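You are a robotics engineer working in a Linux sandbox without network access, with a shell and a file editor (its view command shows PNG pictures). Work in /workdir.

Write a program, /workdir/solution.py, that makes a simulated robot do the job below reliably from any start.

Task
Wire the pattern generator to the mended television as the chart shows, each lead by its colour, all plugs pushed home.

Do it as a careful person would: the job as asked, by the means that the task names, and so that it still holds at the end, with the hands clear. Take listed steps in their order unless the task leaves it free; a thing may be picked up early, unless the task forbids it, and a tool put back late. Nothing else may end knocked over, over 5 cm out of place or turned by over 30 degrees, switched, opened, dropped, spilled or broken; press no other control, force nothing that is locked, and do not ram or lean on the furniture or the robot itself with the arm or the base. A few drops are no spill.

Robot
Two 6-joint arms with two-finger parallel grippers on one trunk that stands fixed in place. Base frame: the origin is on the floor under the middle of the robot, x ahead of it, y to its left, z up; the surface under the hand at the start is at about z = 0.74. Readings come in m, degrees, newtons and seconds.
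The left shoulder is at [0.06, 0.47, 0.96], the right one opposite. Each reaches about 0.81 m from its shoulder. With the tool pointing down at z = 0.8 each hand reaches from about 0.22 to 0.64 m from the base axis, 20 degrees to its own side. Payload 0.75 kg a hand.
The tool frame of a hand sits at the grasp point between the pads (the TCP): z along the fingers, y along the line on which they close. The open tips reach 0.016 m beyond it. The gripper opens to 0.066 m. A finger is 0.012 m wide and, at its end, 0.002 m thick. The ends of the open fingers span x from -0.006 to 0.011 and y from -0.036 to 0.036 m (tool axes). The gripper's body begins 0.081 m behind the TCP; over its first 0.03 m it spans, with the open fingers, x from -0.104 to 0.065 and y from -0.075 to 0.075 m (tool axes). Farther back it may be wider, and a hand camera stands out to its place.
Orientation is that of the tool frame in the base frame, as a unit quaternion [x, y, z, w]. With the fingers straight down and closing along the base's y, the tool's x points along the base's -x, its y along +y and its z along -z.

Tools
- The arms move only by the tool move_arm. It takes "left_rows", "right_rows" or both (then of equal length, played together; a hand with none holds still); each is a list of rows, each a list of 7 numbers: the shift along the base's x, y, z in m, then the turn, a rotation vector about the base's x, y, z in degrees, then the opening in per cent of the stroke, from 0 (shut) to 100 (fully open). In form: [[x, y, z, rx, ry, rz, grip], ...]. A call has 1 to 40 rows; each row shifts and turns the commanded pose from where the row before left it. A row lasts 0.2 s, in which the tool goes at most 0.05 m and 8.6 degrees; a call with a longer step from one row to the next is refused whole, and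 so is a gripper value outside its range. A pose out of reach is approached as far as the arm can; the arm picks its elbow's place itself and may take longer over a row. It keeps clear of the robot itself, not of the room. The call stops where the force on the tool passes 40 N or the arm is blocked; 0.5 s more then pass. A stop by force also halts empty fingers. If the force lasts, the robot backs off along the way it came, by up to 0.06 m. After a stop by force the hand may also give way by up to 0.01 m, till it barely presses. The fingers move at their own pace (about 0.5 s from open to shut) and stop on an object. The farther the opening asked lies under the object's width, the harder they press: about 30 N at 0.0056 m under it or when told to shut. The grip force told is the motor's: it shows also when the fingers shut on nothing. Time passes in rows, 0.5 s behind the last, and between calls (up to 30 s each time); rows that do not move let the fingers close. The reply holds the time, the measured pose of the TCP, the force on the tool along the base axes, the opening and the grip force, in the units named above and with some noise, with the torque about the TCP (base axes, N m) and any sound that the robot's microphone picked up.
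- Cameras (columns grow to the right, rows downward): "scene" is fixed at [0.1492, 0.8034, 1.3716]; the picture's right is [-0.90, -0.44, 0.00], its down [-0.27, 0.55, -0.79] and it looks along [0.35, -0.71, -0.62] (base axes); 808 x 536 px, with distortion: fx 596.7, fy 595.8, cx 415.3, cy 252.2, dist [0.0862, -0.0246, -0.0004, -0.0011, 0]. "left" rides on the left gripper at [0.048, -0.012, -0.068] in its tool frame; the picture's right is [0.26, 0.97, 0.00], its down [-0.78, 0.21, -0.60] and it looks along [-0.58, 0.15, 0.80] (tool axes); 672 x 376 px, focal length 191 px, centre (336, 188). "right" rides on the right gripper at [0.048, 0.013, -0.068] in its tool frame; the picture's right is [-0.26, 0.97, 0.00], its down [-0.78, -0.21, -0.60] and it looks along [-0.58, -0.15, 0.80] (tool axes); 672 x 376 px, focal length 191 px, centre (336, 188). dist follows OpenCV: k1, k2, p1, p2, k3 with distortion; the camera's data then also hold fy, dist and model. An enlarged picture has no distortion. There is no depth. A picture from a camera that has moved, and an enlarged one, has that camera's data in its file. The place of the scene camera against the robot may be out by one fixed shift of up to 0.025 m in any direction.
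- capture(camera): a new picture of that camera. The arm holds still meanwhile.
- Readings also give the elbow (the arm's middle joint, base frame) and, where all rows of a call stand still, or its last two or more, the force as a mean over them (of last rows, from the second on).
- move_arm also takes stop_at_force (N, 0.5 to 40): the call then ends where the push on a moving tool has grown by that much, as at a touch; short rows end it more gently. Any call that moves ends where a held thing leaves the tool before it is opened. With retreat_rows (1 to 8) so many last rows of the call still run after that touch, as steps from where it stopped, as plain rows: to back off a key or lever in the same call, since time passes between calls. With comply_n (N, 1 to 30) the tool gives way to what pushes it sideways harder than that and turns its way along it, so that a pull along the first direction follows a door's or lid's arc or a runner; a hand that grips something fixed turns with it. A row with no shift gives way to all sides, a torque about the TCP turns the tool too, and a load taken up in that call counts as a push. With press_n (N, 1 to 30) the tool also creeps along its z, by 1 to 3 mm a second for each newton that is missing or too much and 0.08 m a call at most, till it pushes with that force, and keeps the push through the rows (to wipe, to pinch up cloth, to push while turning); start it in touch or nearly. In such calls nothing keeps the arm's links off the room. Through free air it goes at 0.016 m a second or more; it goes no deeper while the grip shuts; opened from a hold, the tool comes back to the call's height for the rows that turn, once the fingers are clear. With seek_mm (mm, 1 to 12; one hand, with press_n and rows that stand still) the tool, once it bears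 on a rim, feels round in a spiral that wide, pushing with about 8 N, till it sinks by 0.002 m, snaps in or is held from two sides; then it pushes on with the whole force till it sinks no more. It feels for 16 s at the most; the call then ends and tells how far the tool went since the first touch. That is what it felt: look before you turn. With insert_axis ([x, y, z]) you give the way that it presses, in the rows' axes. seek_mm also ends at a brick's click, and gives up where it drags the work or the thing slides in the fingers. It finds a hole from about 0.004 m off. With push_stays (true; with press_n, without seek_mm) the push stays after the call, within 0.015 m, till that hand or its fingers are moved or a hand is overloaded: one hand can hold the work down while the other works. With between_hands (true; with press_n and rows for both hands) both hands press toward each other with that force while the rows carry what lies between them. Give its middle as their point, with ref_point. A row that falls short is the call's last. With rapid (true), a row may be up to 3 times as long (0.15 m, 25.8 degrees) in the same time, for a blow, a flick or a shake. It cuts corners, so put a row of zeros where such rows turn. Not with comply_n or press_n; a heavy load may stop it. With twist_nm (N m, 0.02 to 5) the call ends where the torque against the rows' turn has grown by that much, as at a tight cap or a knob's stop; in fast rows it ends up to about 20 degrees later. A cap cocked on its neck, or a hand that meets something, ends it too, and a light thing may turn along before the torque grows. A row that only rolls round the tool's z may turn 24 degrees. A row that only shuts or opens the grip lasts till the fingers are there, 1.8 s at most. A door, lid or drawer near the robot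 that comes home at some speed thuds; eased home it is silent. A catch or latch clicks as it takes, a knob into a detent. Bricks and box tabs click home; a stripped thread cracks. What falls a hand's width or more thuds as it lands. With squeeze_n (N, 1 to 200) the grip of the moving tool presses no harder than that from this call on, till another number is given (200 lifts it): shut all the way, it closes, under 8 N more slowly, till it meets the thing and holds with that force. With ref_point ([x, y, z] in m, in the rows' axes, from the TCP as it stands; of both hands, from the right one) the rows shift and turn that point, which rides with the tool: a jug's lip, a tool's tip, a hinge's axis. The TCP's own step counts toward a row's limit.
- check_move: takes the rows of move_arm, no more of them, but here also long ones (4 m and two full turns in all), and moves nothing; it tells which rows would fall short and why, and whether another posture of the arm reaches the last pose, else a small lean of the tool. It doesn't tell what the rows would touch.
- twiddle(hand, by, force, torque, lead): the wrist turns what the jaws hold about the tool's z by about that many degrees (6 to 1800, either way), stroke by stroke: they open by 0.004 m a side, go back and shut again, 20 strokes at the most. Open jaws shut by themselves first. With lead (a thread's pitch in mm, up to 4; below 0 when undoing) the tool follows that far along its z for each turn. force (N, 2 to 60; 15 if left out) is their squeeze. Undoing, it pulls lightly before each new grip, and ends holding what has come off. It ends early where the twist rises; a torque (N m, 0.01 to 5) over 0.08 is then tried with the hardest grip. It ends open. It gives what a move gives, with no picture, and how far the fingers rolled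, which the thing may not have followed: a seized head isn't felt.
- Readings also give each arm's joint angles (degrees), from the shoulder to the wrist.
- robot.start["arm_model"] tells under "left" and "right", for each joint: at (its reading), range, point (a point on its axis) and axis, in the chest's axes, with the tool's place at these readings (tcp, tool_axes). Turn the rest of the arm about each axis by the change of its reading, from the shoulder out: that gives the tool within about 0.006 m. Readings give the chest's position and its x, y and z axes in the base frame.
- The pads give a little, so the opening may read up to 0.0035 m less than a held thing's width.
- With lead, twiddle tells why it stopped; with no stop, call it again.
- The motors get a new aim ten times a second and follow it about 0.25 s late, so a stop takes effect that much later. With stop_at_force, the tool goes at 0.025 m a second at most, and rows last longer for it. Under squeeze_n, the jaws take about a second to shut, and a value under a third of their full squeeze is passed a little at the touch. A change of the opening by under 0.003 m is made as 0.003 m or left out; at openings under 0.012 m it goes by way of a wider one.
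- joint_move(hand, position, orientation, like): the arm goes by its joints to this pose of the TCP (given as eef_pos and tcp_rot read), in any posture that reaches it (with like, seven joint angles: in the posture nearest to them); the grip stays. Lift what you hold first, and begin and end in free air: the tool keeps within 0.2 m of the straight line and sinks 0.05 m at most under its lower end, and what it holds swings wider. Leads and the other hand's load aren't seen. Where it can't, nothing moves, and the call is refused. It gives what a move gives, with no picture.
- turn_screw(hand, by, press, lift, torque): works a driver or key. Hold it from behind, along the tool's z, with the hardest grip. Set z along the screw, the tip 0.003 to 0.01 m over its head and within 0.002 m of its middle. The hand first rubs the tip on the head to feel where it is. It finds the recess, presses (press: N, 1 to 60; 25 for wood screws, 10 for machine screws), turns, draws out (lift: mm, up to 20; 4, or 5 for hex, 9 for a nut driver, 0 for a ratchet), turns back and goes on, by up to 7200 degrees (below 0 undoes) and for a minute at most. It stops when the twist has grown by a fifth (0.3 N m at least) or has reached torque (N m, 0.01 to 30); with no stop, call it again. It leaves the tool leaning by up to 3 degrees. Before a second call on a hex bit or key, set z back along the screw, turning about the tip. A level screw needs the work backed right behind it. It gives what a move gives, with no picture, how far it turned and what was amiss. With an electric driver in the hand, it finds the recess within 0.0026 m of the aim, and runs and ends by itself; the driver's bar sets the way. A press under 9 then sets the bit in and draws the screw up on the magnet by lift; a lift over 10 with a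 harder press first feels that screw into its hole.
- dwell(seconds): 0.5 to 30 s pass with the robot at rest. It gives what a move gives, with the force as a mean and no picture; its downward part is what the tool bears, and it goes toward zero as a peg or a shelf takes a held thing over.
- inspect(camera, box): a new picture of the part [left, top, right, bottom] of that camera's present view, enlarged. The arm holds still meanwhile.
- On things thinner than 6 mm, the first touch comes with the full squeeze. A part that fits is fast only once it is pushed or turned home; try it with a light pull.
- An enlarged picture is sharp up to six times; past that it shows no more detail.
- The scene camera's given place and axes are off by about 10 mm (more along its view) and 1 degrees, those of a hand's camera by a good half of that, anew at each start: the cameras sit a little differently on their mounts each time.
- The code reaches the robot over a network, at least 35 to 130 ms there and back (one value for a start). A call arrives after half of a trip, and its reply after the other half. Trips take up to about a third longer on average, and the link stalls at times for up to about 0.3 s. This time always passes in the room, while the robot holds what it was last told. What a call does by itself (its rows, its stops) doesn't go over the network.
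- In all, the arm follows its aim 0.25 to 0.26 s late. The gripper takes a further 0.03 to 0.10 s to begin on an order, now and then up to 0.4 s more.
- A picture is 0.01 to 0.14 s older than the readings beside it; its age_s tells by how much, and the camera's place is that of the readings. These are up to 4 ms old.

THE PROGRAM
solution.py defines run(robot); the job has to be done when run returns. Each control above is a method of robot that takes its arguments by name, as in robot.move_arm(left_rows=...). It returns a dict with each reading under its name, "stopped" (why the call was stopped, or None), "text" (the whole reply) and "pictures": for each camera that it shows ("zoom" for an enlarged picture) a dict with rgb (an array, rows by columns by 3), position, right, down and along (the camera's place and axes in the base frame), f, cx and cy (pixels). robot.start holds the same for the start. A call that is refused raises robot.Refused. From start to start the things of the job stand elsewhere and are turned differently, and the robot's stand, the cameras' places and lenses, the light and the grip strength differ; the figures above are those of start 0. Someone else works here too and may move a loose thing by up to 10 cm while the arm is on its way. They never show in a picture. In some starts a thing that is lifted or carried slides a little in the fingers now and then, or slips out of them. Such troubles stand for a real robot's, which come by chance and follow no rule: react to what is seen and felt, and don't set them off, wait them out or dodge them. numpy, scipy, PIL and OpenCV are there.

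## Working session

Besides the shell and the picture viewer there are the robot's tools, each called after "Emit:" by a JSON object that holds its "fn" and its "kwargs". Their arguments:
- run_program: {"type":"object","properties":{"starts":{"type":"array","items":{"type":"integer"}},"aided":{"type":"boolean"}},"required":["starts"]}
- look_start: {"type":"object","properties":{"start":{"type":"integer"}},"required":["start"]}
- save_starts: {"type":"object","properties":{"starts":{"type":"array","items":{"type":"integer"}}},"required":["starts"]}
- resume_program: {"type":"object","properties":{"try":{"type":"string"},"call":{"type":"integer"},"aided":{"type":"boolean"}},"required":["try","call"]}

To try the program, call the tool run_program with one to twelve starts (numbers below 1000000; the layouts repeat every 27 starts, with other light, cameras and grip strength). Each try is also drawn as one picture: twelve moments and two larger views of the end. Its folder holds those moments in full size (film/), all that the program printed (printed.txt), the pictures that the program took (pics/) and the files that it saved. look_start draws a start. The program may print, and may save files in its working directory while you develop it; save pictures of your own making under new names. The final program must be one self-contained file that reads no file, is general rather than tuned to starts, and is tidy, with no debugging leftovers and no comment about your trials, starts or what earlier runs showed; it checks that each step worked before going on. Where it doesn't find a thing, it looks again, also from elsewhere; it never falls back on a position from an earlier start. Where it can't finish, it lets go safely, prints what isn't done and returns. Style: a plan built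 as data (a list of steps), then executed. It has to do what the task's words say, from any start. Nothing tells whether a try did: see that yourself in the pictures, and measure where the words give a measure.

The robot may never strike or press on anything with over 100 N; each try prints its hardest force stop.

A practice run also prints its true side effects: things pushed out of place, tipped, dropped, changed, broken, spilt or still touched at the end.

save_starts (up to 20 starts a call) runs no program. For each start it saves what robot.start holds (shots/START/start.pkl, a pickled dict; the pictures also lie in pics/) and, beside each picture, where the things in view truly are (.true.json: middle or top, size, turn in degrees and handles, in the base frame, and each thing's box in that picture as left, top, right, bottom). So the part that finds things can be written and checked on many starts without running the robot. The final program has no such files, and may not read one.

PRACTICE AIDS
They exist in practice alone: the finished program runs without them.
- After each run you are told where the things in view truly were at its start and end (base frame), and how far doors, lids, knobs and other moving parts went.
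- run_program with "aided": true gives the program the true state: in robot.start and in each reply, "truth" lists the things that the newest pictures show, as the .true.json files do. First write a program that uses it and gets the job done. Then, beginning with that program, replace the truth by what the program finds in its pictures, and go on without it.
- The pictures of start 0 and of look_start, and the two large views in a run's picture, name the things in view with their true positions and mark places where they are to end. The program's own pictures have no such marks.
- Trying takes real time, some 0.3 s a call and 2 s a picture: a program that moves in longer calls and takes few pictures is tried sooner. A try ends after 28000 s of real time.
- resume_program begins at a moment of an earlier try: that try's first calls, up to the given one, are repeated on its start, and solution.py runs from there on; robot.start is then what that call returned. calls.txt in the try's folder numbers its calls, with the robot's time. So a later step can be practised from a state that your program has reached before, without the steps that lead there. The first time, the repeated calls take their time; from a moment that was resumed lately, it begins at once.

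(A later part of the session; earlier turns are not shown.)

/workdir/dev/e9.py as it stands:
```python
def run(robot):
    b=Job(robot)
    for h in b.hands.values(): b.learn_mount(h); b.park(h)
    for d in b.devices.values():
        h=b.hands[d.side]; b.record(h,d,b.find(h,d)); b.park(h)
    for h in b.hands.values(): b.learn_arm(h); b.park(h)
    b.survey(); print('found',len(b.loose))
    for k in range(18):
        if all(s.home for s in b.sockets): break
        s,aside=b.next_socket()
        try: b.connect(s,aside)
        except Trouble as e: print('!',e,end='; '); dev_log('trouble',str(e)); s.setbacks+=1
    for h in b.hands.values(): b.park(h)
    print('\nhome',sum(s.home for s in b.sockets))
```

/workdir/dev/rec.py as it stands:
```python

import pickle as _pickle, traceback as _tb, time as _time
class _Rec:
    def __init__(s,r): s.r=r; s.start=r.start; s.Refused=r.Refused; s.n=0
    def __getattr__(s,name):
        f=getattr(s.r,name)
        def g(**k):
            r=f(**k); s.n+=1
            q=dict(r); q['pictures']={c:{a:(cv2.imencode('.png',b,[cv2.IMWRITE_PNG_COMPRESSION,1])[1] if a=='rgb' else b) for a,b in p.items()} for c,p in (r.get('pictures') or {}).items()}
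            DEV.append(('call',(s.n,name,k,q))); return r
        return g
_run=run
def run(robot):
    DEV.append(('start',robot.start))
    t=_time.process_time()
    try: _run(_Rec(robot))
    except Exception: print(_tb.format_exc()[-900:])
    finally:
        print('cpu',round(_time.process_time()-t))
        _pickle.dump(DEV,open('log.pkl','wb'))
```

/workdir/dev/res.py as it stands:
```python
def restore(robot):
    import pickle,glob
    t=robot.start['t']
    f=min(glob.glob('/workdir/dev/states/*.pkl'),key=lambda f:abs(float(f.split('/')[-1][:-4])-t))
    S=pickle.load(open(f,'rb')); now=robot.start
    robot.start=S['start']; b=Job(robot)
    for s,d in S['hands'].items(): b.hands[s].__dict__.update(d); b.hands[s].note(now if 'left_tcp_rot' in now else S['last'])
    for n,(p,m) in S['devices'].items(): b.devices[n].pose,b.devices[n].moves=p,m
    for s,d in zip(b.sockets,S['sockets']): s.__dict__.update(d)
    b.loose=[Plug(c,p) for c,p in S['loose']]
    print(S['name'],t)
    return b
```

View /tmp/o.png

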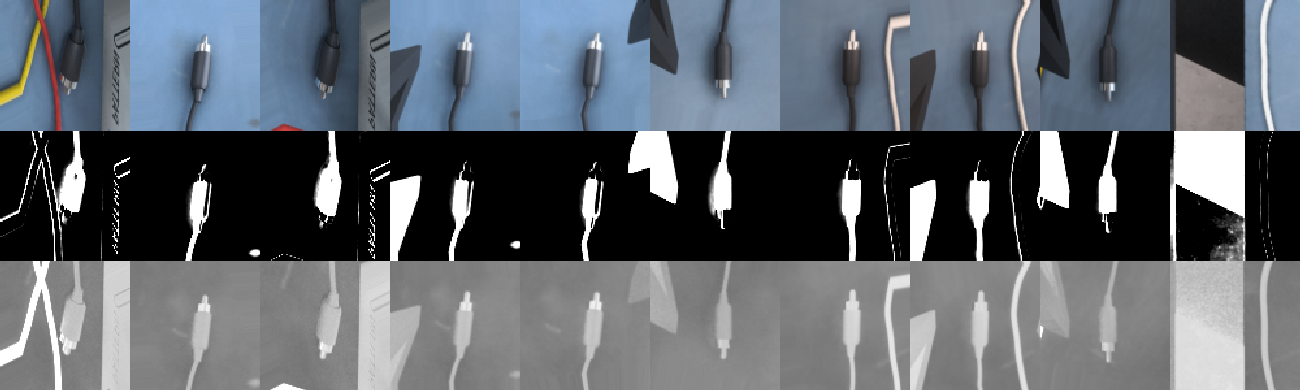

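View /tmp/a.png

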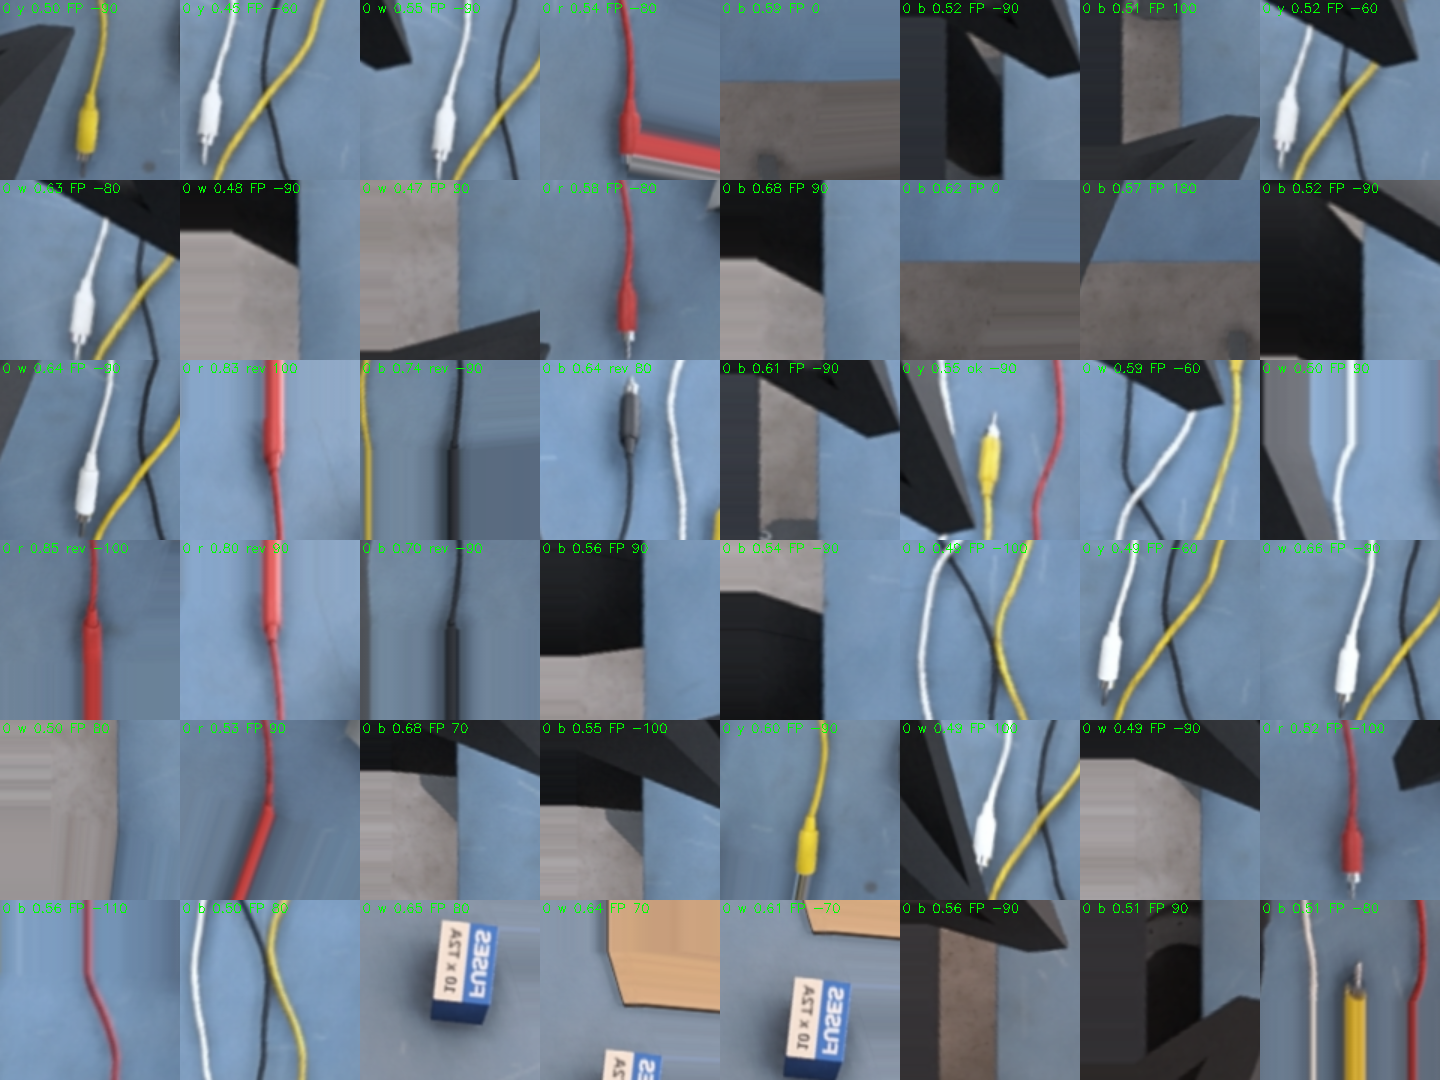

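```bash
cd /workdir/dev; wc -l head.py v_*.py e9.py e15.py res.py rec.py; cat mk.sh; cat head.py v_core.py
```

```text
   11 head.py
  302 v_arm.py
  302 v_bench.py
  210 v_core.py
   79 v_hand.py
  635 v_job.py
  134 v_panel.py
  199 v_plug.py
   14 e9.py
   26 e15.py
   12 res.py
   20 rec.py
 1944 total
#!/bin/bash
cd /workdir/dev
P="head.py v_core.py v_panel.py v_hand.py v_arm.py v_bench.py"
for f in v_plug.py v_job.py; do [ -f $f ] && P="$P $f"; done
(for f in $P "$@" rec.py; do cat $f; echo; echo; done) > ../solution.py
python -c "import ast;ast.parse(open('../solution.py').read())"
import cv2
import numpy as np
from scipy.optimize import least_squares
from scipy.spatial.transform import Rotation


def dev_log(*a):  #D
    DEV.append(("note", a))  #D


DEV = []  #D
# ---------------------------------------------------------------- geometry

def rot(axis, degrees):
    return Rotation.from_euler(axis, degrees, degrees=True).as_matrix()


def turn(vector):
    return cv2.Rodrigues(np.array(vector, float))[0]


def rotvec(matrix):
    return Rotation.from_matrix(matrix).as_rotvec()


def unit(v):
    return v / np.maximum(np.linalg.norm(v, axis=-1, keepdims=True), 1e-12)


def frame(axes=None, origin=(0, 0, 0)):
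    T = np.eye(4)
    T[:3, :3] = np.eye(3) if axes is None else axes
    T[:3, 3] = origin
    return T


def inv(T):
    return frame(T[:3, :3].T, -T[:3, :3].T @ T[:3, 3])


def apply(T, points):
    return np.asarray(points, float) @ T[:3, :3].T + T[:3, 3]


def nudge(T, change):
    """T shifted (m) and turned (rad) in its own axes."""
    return T @ frame(turn(change[3:]), change[:3])


def gap(a, b):
    """The shift and the turn, in the outer axes, that lead from pose a to pose b."""
    return np.concatenate([b[:3, 3] - a[:3, 3], rotvec(b[:3, :3] @ a[:3, :3].T)])


def moved_by(T, way):
    """T shifted, and perhaps turned about its own origin, in the outer axes."""
    axes = T[:3, :3] if len(way) == 3 else turn(way[3:]) @ T[:3, :3]
    return frame(axes, T[:3, 3] + way[:3])


def grid_of(*axes):
    return np.stack(np.meshgrid(*axes, indexing="ij"), -1).reshape(-1, len(axes)).astype(float)


def heading_of(T):
    return np.degrees(np.arctan2(T[1, 0], T[0, 0]))


# ---------------------------------------------------------------- pictures

class View:
    """One picture. Points are given in the camera's axes: right, down, along."""

    def __init__(self, picture):
        self.rgb = np.ascontiguousarray(picture["rgb"][..., :3])
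        self.f = float(picture["f"])
        self.centre = np.array([picture["cx"], picture["cy"]], float) - 0.5
        self.size = np.array(self.rgb.shape[1::-1])
        self.image = self.rgb.astype(np.float32)
        self.tone = np.sqrt(self.image + 4)
        self._slopes, self._free = {}, None
        self.visible = lambda points: points[..., 2] > 0.01

    def project(self, points):
        return self.centre + self.f * points[..., :2] / np.maximum(points[..., 2:], 1e-3)

    def rays(self, pixels):
        flat = (np.asarray(pixels, float) - self.centre) / self.f
        return np.concatenate([flat, np.ones(flat.shape[:-1] + (1,))], -1)

    def inside(self, pixels, margin=2):
        return np.all((pixels >= margin) & (pixels < self.size - 1 - margin), -1)

    @staticmethod
    def sample(image, pixels):
        flat = np.asarray(pixels, np.float32).reshape(-1, 2)
        padded = np.zeros((-(-max(len(flat), 1) // 512) * 512, 2), np.float32)
        padded[:len(flat)] = flat
        got = cv2.remap(image, padded.reshape(-1, 512, 2), None, cv2.INTER_LINEAR,
                        borderMode=cv2.BORDER_REPLICATE)
        return got.reshape((-1,) + image.shape[2:])[:len(flat)].reshape(
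            pixels.shape[:-1] + image.shape[2:])

    def free(self):
        """A mask of the pixels that look past the hand."""
        if self._free is None:
            w, h = self.size
            pixels = np.dstack(np.meshgrid(np.arange(1.5, w, 4), np.arange(1.5, h, 4)))
            coarse = self.visible(0.3 * self.rays(pixels)).astype(np.float32)
            self._free = cv2.resize(cv2.erode(coarse, np.ones((3, 3))), (w, h))
        return self._free

    def flat(self, plane, shape, image):
        """The image on a grid whose pixel (column, row, 1) lies at plane @ that, and what is seen of it."""
        lens = np.array([[self.f, 0, self.centre[0]], [0, self.f, self.centre[1]], [0, 0, 1]])
        flags = cv2.INTER_LINEAR | cv2.WARP_INVERSE_MAP
        size = (int(shape[1]), int(shape[0]))
        ahead = np.add.outer(plane[2, 1] * np.arange(size[1]), plane[2, 0] * np.arange(size[0])) > -plane[2, 2]
        seen = cv2.warpPerspective(self.free(), lens @ plane, size, flags=flags) > 0.99
        return (cv2.warpPerspective(image, lens @ plane, size, flags=flags, borderMode=cv2.BORDER_REPLICATE),
                (seen & ahead).astype(np.float32))

    def edge_strength(self, pixels, normals, blur, half=0.25):
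        """0 to 1: how clearly an edge with these normals runs through these pixels."""
        if blur not in self._slopes:
            smooth = cv2.GaussianBlur(self.tone, (0, 0), blur)
            gx = cv2.Sobel(smooth, -1, 1, 0) * (blur / 8)
            gy = cv2.Sobel(smooth, -1, 0, 1) * (blur / 8)
            self._slopes[blur] = np.dstack([(gx * gx - gy * gy).sum(2), 2 * (gx * gy).sum(2),
                                            (gx * gx + gy * gy).sum(2)])
        g = self.sample(self._slopes[blur], pixels)
        nx, ny = normals[..., 0], normals[..., 1]
        across = np.maximum(g[..., 0] * (nx * nx - ny * ny) + g[..., 1] * 2 * nx * ny, 0)
        size = np.sqrt(g[..., 2])
        return (across / (g[..., 2] + 1e-6)) ** 2 * size / (size + half) * self.inside(pixels)

    def find_edges(self, pixels, normals, reach):
        """Offset along each normal to the clearest edge near by, and that edge's strength."""
        steps = np.arange(-int(reach) - 2, int(reach) + 3, 0.5)
        line = pixels[:, None] + normals[:, None] * steps[:, None]
        side = normals[:, None, ::-1] * [1, -1]
        profile = sum(self.sample(self.image, line + side * k) for k in (-1, 0, 1)) / 3
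        slope = np.linalg.norm(profile[:, 4:] - profile[:, :-4], axis=-1)
        level = np.sqrt((profile[:, 4:] + profile[:, :-4]).mean(-1) / 2 + 10)
        steps = steps[2:-2]
        peak = (slope[:, 1:-1] >= slope[:, :-2]) & (slope[:, 1:-1] > slope[:, 2:])
        strength = slope / level
        liking = strength / (strength + 2) * np.exp(-0.5 * (steps / (0.7 * reach)) ** 2)
        best = (liking[:, 1:-1] * peak).argmax(1) + 1
        rows = np.arange(len(pixels))
        a, b, c = (slope[rows, best + k] for k in (-1, 0, 1))
        fine = np.clip(0.5 * (a - c) / np.minimum(a - 2 * b + c, -1e-6), -1, 1)
        return steps[best] + 0.5 * fine, strength[rows, best] * peak[rows, best - 1]

    def grain(self):
        """The strength of the edges that noise alone makes."""
        pixels = grid_of(*(np.linspace(20, side - 20, 18) for side in self.size))
        return np.median(self.find_edges(pixels, np.tile([0.6, 0.8], (len(pixels), 1)), 2)[1])


def outline_in(view, points, tangents):
    """Pixels and picture normals of an outline given by points and tangents."""
    pixels = view.project(points)
    along = unit(view.project(points + 1e-4 * tangents) - pixels)
    return pixels, along[..., ::-1] * [1, -1]


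def fit_outline(views, outline, start, prior, reaches, visible=None, faintest=0.45):
    """Fit the parameters of outline(x) -> (points, tangents) to the edges in the views.

    prior(x) gives residuals in standard deviations. Returns the parameters and, for each
    view and outline point, 1 where an edge was met, 0 where not and nan where it is hidden.
    """
    x = np.array(start, float)
    for reach in reaches:
        points, tangents = outline(x)
        free = points[:, 2] > 0.01
        if visible is not None:
            free &= visible(points)
        found = []
        for view in views:
            pixels, normals = outline_in(view, points, tangents)
            offset, strength = view.find_edges(pixels, normals, reach)
            seen = free & view.inside(pixels)
            weight = seen * (strength > faintest) * strength / (strength + 1)
            found.append((pixels + normals * offset[:, None], normals, weight, seen))

        def misses(x):
            points = outline(x)[0]
            return np.concatenate([((view.project(points) - target) * normals).sum(1)
                                   for view, (target, normals, _, _) in zip(views, found)])

        weights = np.concatenate([f[2] for f in found])
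        scale = max(0.5, reach / 4)
        steps = 1e-5 * np.eye(len(x))
        miss, pull = misses(x), prior(x)
        J = np.stack([(misses(x + s) - miss) / 1e-5 for s in steps], 1)
        P = np.stack([(prior(x + s) - pull) / 1e-5 for s in steps], 1)
        move = np.zeros(len(x))
        for _ in range(8):
            w = weights / (1 + ((miss + J @ move) / scale) ** 2) / (2 * scale) ** 2
            move = -np.linalg.solve((J.T * w) @ J + P.T @ P, (J.T * w) @ miss + P.T @ pull)
        x = x + move
    met = (np.abs(misses(x)) < 1.2) & (weights > 0)
    seen = np.concatenate([f[3] for f in found])
    return x, np.where(seen, met, np.nan).reshape(len(views), -1)


def share(met):
    """Share of the visible outline points that met an edge."""
    return np.nansum(met) / max(np.isfinite(met).sum(), 1)


def segment(a, b, count):
    a, b = np.array(a, float), np.array(b, float)
    share_along = (np.arange(count)[:, None] + 0.5) / count
    return a + (b - a) * share_along, np.tile(unit(b - a), (count, 1))


def joined(parts):
    return tuple(np.concatenate(column) for column in zip(*parts))
```

```bash
cd /workdir/dev; cat v_arm.py
```

```text
# ---------------------------------------------------------------- arms

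JOINTS = [0, 1, 3, 4, 5, 6]
FINGERS = frame(origin=(0.0025, 0, 0.0005))
PLAY = np.radians([0.1, 0.75, 0.33, 0.13, 0.13, 0.1])
STIFFNESS = np.array([70, 280, 450, 55, 115, 10])
LONGEST_LEAD = 0.062
ROW_SHIFT, ROW_TURN = 0.03, np.radians(6.5)


class Trouble(Exception):
    """A step did not work out."""


class Arm:
    """Kinematics of one arm. Angles are in radians; poses are those of the fingers."""

    def __init__(self, model, chest):
        self.at = np.radians(model["at"])[JOINTS]
        self.points = apply(chest, np.array(model["point"])[JOINTS])
        self.axes = unit(np.array(model["axis"], float)[JOINTS] @ chest[:3, :3].T)
        self.tip = chest @ frame(turn(rotvec(np.array(model["tool_axes"]).T)), model["tcp"]) @ FINGERS
        self.low, self.high = (np.radians(model["range"])[JOINTS] + [0.1, -0.1]).T
        self.low[2:5] = np.maximum(self.low[2:5], np.radians([22, -125, 16]))
        self.high[3] = np.radians(125)
        self.twist = np.zeros((6, 4, 4))
        self.twist[:, :3, :3] = np.cross(np.eye(3), self.axes[:, None])
        self.twist[:, :3, 3] = np.cross(self.points, self.axes)
        self.square = self.twist @ self.twist

    def links(self, q):
        angle = (q - self.at)[:, None, None]
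        links = np.eye(4) + np.sin(angle) * self.twist + (1 - np.cos(angle)) * self.square
        for j in range(1, 6):
            links[j] = links[j - 1] @ links[j]
        return links

    def pose(self, q):
        return self.links(q)[5] @ self.tip

    def spread(self, q):
        """The pose, a point on each joint's axis, and the Jacobian."""
        links = self.links(q)
        pose = links[5] @ self.tip
        axes = np.einsum("jab,jb->ja", links[:, :3, :3], self.axes)
        points = np.einsum("jab,jb->ja", links[:, :3, :3], self.points) + links[:, :3, 3]
        return pose, points, np.vstack([np.cross(axes, pose[:3, 3] - points).T, axes.T])

    def nearest(self, pose, q, rounds=25):
        """Angles for the pose, found from q on, and whether they reach it."""
        weights = np.array([1, 1, 1, 0.2, 0.2, 0.2])
        for _ in range(rounds):
            now, _, J = self.spread(q)
            miss = gap(now, pose) * weights
            if miss @ miss < 1e-10:
                return q, True
            J = J * weights[:, None]
            step = np.linalg.solve(J.T @ J + 1e-5 * np.eye(6), J.T @ miss)
            q = q + step * min(1, 0.5 / np.abs(step).max())
        return q, False

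    def solve(self, pose, near=None):
        """Angles for the pose in the everyday posture, well inside the ranges, or None."""
        if near is None:
            out = apply(pose, (0, 0, -0.2)) - self.points[1]
            swing = -np.arctan2(out[1], out[0])
            near = np.array([swing, 0.4, 1.4, 0, 1.0, 0])
            near[5] = rotvec(self.pose(near)[:3, :3].T @ pose[:3, :3])[2] * -1
        q, reached = self.nearest(pose, near)
        if q[4] < 0:
            q = q * [1, 1, 1, 1, -1, 1] + [0, 0, 0, np.pi, 0, np.pi]
        q = (q + np.pi) % (2 * np.pi) - np.pi
        return q if reached and np.all((q > self.low) & (q < self.high)) else None


class Hand:
    """One arm with its gripper and camera. Its angles are the motors' plus learnt offsets."""

    def __init__(self, robot, side):
        self.robot, self.side = robot, side
        self.sign = 1 if side == "left" else -1
        start = robot.start
        chest = frame(np.array(start["chest axes"], float).T, start["chest position"])
        self.arm = Arm(start["arm_model"][side], chest)
        self.offsets, self.lag, self.strain = np.zeros(6), np.zeros(6), np.zeros(6)
        self.mount = nominal_mount(side)
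        self.opening, self.heard = STROKE, ""
        self.lens = View(start["pictures"][side])
        self.note(start)

    def note(self, reply):
        def read(name):
            return np.array(reply[f"{self.side}_{name}"], float)

        told = frame(Rotation.from_quat(read("tcp_rot")).as_matrix(), read("eef_pos")) @ FINGERS
        self.motors = self.arm.nearest(told, np.radians(read("joint angles"))[JOINTS], 3)[0]
        self.width, self.force = float(read("grip_width")), read("ft_force")

    @property
    def q(self):
        return self.motors + self.offsets

    @property
    def pose(self):
        return self.arm.pose(self.q)

    def camera(self, view=None):
        """The camera's frame now, or when it took the view."""
        return self.arm.pose((view or self).motors + self.offsets) @ self.mount

    # -- pictures

    def look(self, points=None, margin=0.0):
        """The whole picture, or the part of it around these points, enlarged."""
        if points is None:
            reply = self.robot.capture(camera=self.side)
        else:
            near = apply(inv(self.camera()), points)
            near[:, 2] = np.maximum(near[:, 2], 0.02)
            pixels, rim = self.lens.project(near), margin * self.lens.f / near[:, 2:]
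            size = self.lens.size
            low, high = np.clip((pixels - rim).min(0), 0, size), np.clip((pixels + rim).max(0), 0, size)
            half = size / 2 * np.clip(((high - low) / size).max(), 1 / 6, 1)
            middle = np.clip((low + high) / 2, half, size - half)
            box = [int(round(v)) for v in np.r_[middle - half, middle + half]]
            reply = self.robot.inspect(camera=self.side, box=box)
        self.heard += str(reply.get("heard") or "")
        view = View(reply["pictures"][self.side if points is None else "zoom"])
        view.motors = self.motors
        view.visible = past_fingers(self.mount, self.width)
        return view

    # -- moves

    def send(self, rows):
        rows = [[*map(float, row), 100 * self.opening / STROKE] for row in rows]
        reply = self.robot.move_arm(**{f"{self.side}_rows": rows})
        self.note(reply)
        self.heard += str(reply.get("heard") or "")
        return reply

    def grip(self, opening):
        self.opening = float(np.clip(opening, 0, STROKE))
        if self.send(np.zeros((2, 6)))["stopped"]:
            self.lag, self.strain = np.zeros(6), np.zeros(6)

    def command(self, aims, rest=2):
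        """Lead the motors' aim through these angles. True unless the move was stopped."""
        poses = [self.arm.pose(q - self.offsets) @ inv(FINGERS) for q in [self.q + self.lag + self.strain, *aims]]
        rows = []
        for a, b in zip(poses, poses[1:]):
            step = gap(a, b)
            parts = int(max(np.linalg.norm(step[:3]) / 0.049, np.linalg.norm(step[3:]) / 0.148)) + 1
            rows += [np.r_[step[:3], np.degrees(step[3:])] / parts] * parts
        rows += [np.zeros(6)] * rest
        for first in range(0, len(rows), 40):
            if self.send(rows[first:first + 40])["stopped"]:
                self.lag, self.strain = np.zeros(6), np.zeros(6)
                return False
        return True

    def follow(self, path):
        """Run through these angles, leading each joint by its friction. True unless stopped."""
        aims, lag = [], self.lag
        for before, target in zip([self.q, *path], path):
            lag = np.clip(lag + 4 * (target - before), -PLAY, PLAY)
            aims.append(target + lag)
        if not self.command(aims):
            return False
        self.lag, self.strain = lag, np.zeros(6)
        return True

    def jacobian(self, point):
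        now, _, J = self.arm.spread(self.q)
        J[:3] += np.cross(J[3:].T, now[:3, :3] @ point).T
        return J

    def step_toward(self, pose, point, axis, along, across, spin):
        """The joints' turn that makes good these shares of what the hand's point lacks of the pose."""
        now, weights = self.pose, np.array([1, 1, 1, 0.1, 0.1, 0.1])
        miss = apply(pose, point) - apply(now, point)
        wanted = np.r_[across * miss + (along - across) * axis * (miss @ axis), spin * gap(now, pose)[3:]]
        J = self.jacobian(point) * weights[:, None]
        return np.linalg.solve(J.T @ J + 2e-5 * np.eye(6), J.T @ (wanted * weights))

    def creep(self, pose, point, axis, gain=0.4):
        """One small step of this point of the hand along the axis, to where the pose has it.

        A miss across the axis is only partly made good, since the joints move in small jerks.
        """
        step = self.step_toward(pose, point, axis, 1, gain, 0.6 * gain)
        turning = np.clip(np.abs(step) / np.radians(0.15), 0, 1) * [0, 1, 1, 0, 0, 0]
        lag = self.lag + turning * (np.sign(step) * PLAY - self.lag)
        aim = self.q + step + lag + self.strain
        if not self.command([aim], rest=1):
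            return False
        self.lag, self.strain = lag, aim - lag - self.q
        return True

    def held_back(self, point, axis):
        """How far something keeps this point of the hand short of its aim."""
        return self.jacobian(point)[:3] @ self.strain @ axis

    def push(self, pose, point, axis, forces, feeling=0.0):
        """Press the point along the axis with one force after another, yielding after each.

        The joints are unequally soft, so each one's aim is led by its own share of the load.
        With feeling (N), the point is also urged sideways to where the pose has it.
        """
        trim = np.zeros(6)
        for force in forces:
            trim += self.step_toward(pose, point, axis, 0, 0.5, 0.5)
            miss = apply(pose, point) - apply(self.pose, point)
            miss -= axis * (miss @ axis)
            urge = feeling * miss / max(np.linalg.norm(miss), 0.0007)
            load = trim + (force * axis + urge) @ self.jacobian(point)[:3] / STIFFNESS
            levers = self.jacobian(np.zeros(3))[:3]
            while np.linalg.norm(levers @ load) > LONGEST_LEAD:
                load *= [0.97, 0.998, 0.998, 0.998, 0.998, 0.998]
            start, aim = self.q + self.lag + self.strain, self.q + self.lag + load
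            if not self.command([start + (aim - start) * part for part in (1 / 3, 2 / 3, 1)]):
                return
            self.strain = aim - self.lag - self.q
            dev_log("strain", self.q, self.strain, self.jacobian(np.zeros(3)), self.force)  #D
            yield force

    def relax(self):
        """Take the load off the joints without moving them."""
        self.lag, self.strain = np.zeros(6), self.strain + self.lag
        if self.command([self.q + self.strain * part for part in (0.75, 0.5, 0.25, 0)]):
            self.strain = np.zeros(6)

    def line(self, pose, start=None, stride=ROW_SHIFT):
        """Angles along the straight way to the pose, or None where the arm can't keep to it."""
        q = self.q if start is None else start
        begin = self.arm.pose(q)
        way = gap(begin, pose)
        count = int(max(np.linalg.norm(way[:3]) / stride, np.linalg.norm(way[3:]) / ROW_TURN)) + 1
        path = []
        for part in np.arange(1, count + 1) / count:
            after, reached = self.arm.nearest(moved_by(begin, way * part), q)
            if not reached or np.abs(after - q).max() > 0.6:
                return None
            path.append(after)
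            q = after
        return path

    def swing(self, start, end, stride=ROW_SHIFT):
        """Angles along the even turn of all joints from start to end."""
        poses = [self.arm.pose(start + (end - start) * part) for part in np.linspace(0, 1, 5)]
        steps = np.array([gap(a, b) for a, b in zip(poses, poses[1:])])
        count = int(4 * max(np.linalg.norm(steps[:, :3], axis=1).max() / stride,
                            np.linalg.norm(steps[:, 3:], axis=1).max() / ROW_TURN)) + 1
        return [start + (end - start) * k / count for k in range(1, count + 1)]

    def slide(self, pose, stride=ROW_SHIFT):
        path = self.line(pose, stride=stride)
        if path is None:
            raise Trouble("the arm can't keep to the straight way")
        return self.follow(path)


def reaching(point, heading, tilt, roll=0):
    """Fingers at the point, tilted toward the heading, with the camera on that side."""
    return frame(rot("z", heading) @ rot("x", roll) @ rot("y", -tilt) @ np.diag([1, -1, -1]), point)


# ---------------------------------------------------------------- room to move

BODY_BALLS = np.vstack([
    [(0.05, 0, -0.07, 0.022), (0.04, 0, -0.1, 0.024), (-0.055, 0, -0.11, 0.024),
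     (0, 0, -0.13, 0.042), (0, 0, -0.17, 0.04), (0, 0, -0.205, 0.042)],
    grid_of([-0.088], [-0.011, 0.011], [-0.099, -0.118], [0.022]),
    grid_of([-0.03, 0.03], np.linspace(-0.072, 0.072, 7), [-0.085, -0.114], [0.005]),
    grid_of([0], [-0.072, -0.045, 0.045, 0.072], [-0.085, -0.114], [0.005])])


def hand_balls(width):
    """Balls (x, y, z, radius) on the hand's outer edges, in the fingers' axes; its body's first."""
    back, s, edge = grid_of([0.002, 0.012, 0.024, 0.038, 0.053, 0.075], [-1, 1], [-1, 1]).T
    x = edge * (TIP_HALF + np.where(edge > 0, FRONT_SLOPE, REAR_SLOPE) * back - 0.002)
    y = s * (width / 2 + OUTER_SLOPE * np.minimum(back, 0.056))
    return np.vstack([BODY_BALLS, np.c_[x, y, TIP_Z - back, np.full(len(x), 0.0025)]])


def arm_balls(hand, q, width, extra=()):
    """The balls of hand and forearm in the room."""
    pose, points, _ = hand.arm.spread(q)
    own = np.vstack([hand_balls(width), np.reshape(extra, (-1, 4))])
    forearm = points[4] + (points[3] - points[4]) * np.arange(1, 5)[:, None] / 2
    return np.vstack([np.c_[apply(pose, own[:, :3]), own[:, 3]], np.c_[forearm, [0.04] * 4]])


def room_left(balls, boxes):
    """Least distance between the balls and the boxes (pose, low corner, high corner)."""
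    least = np.inf
    for pose, low, high in boxes:
        inside = (balls[:, :3] - pose[:3, 3]) @ pose[:3, :3]
        out = np.maximum(low - inside, inside - high)
        away = np.linalg.norm(np.maximum(out, 0), axis=1) + np.minimum(out.max(1), 0)
        least = min(least, (away - balls[:, 3]).min())
    return least
```

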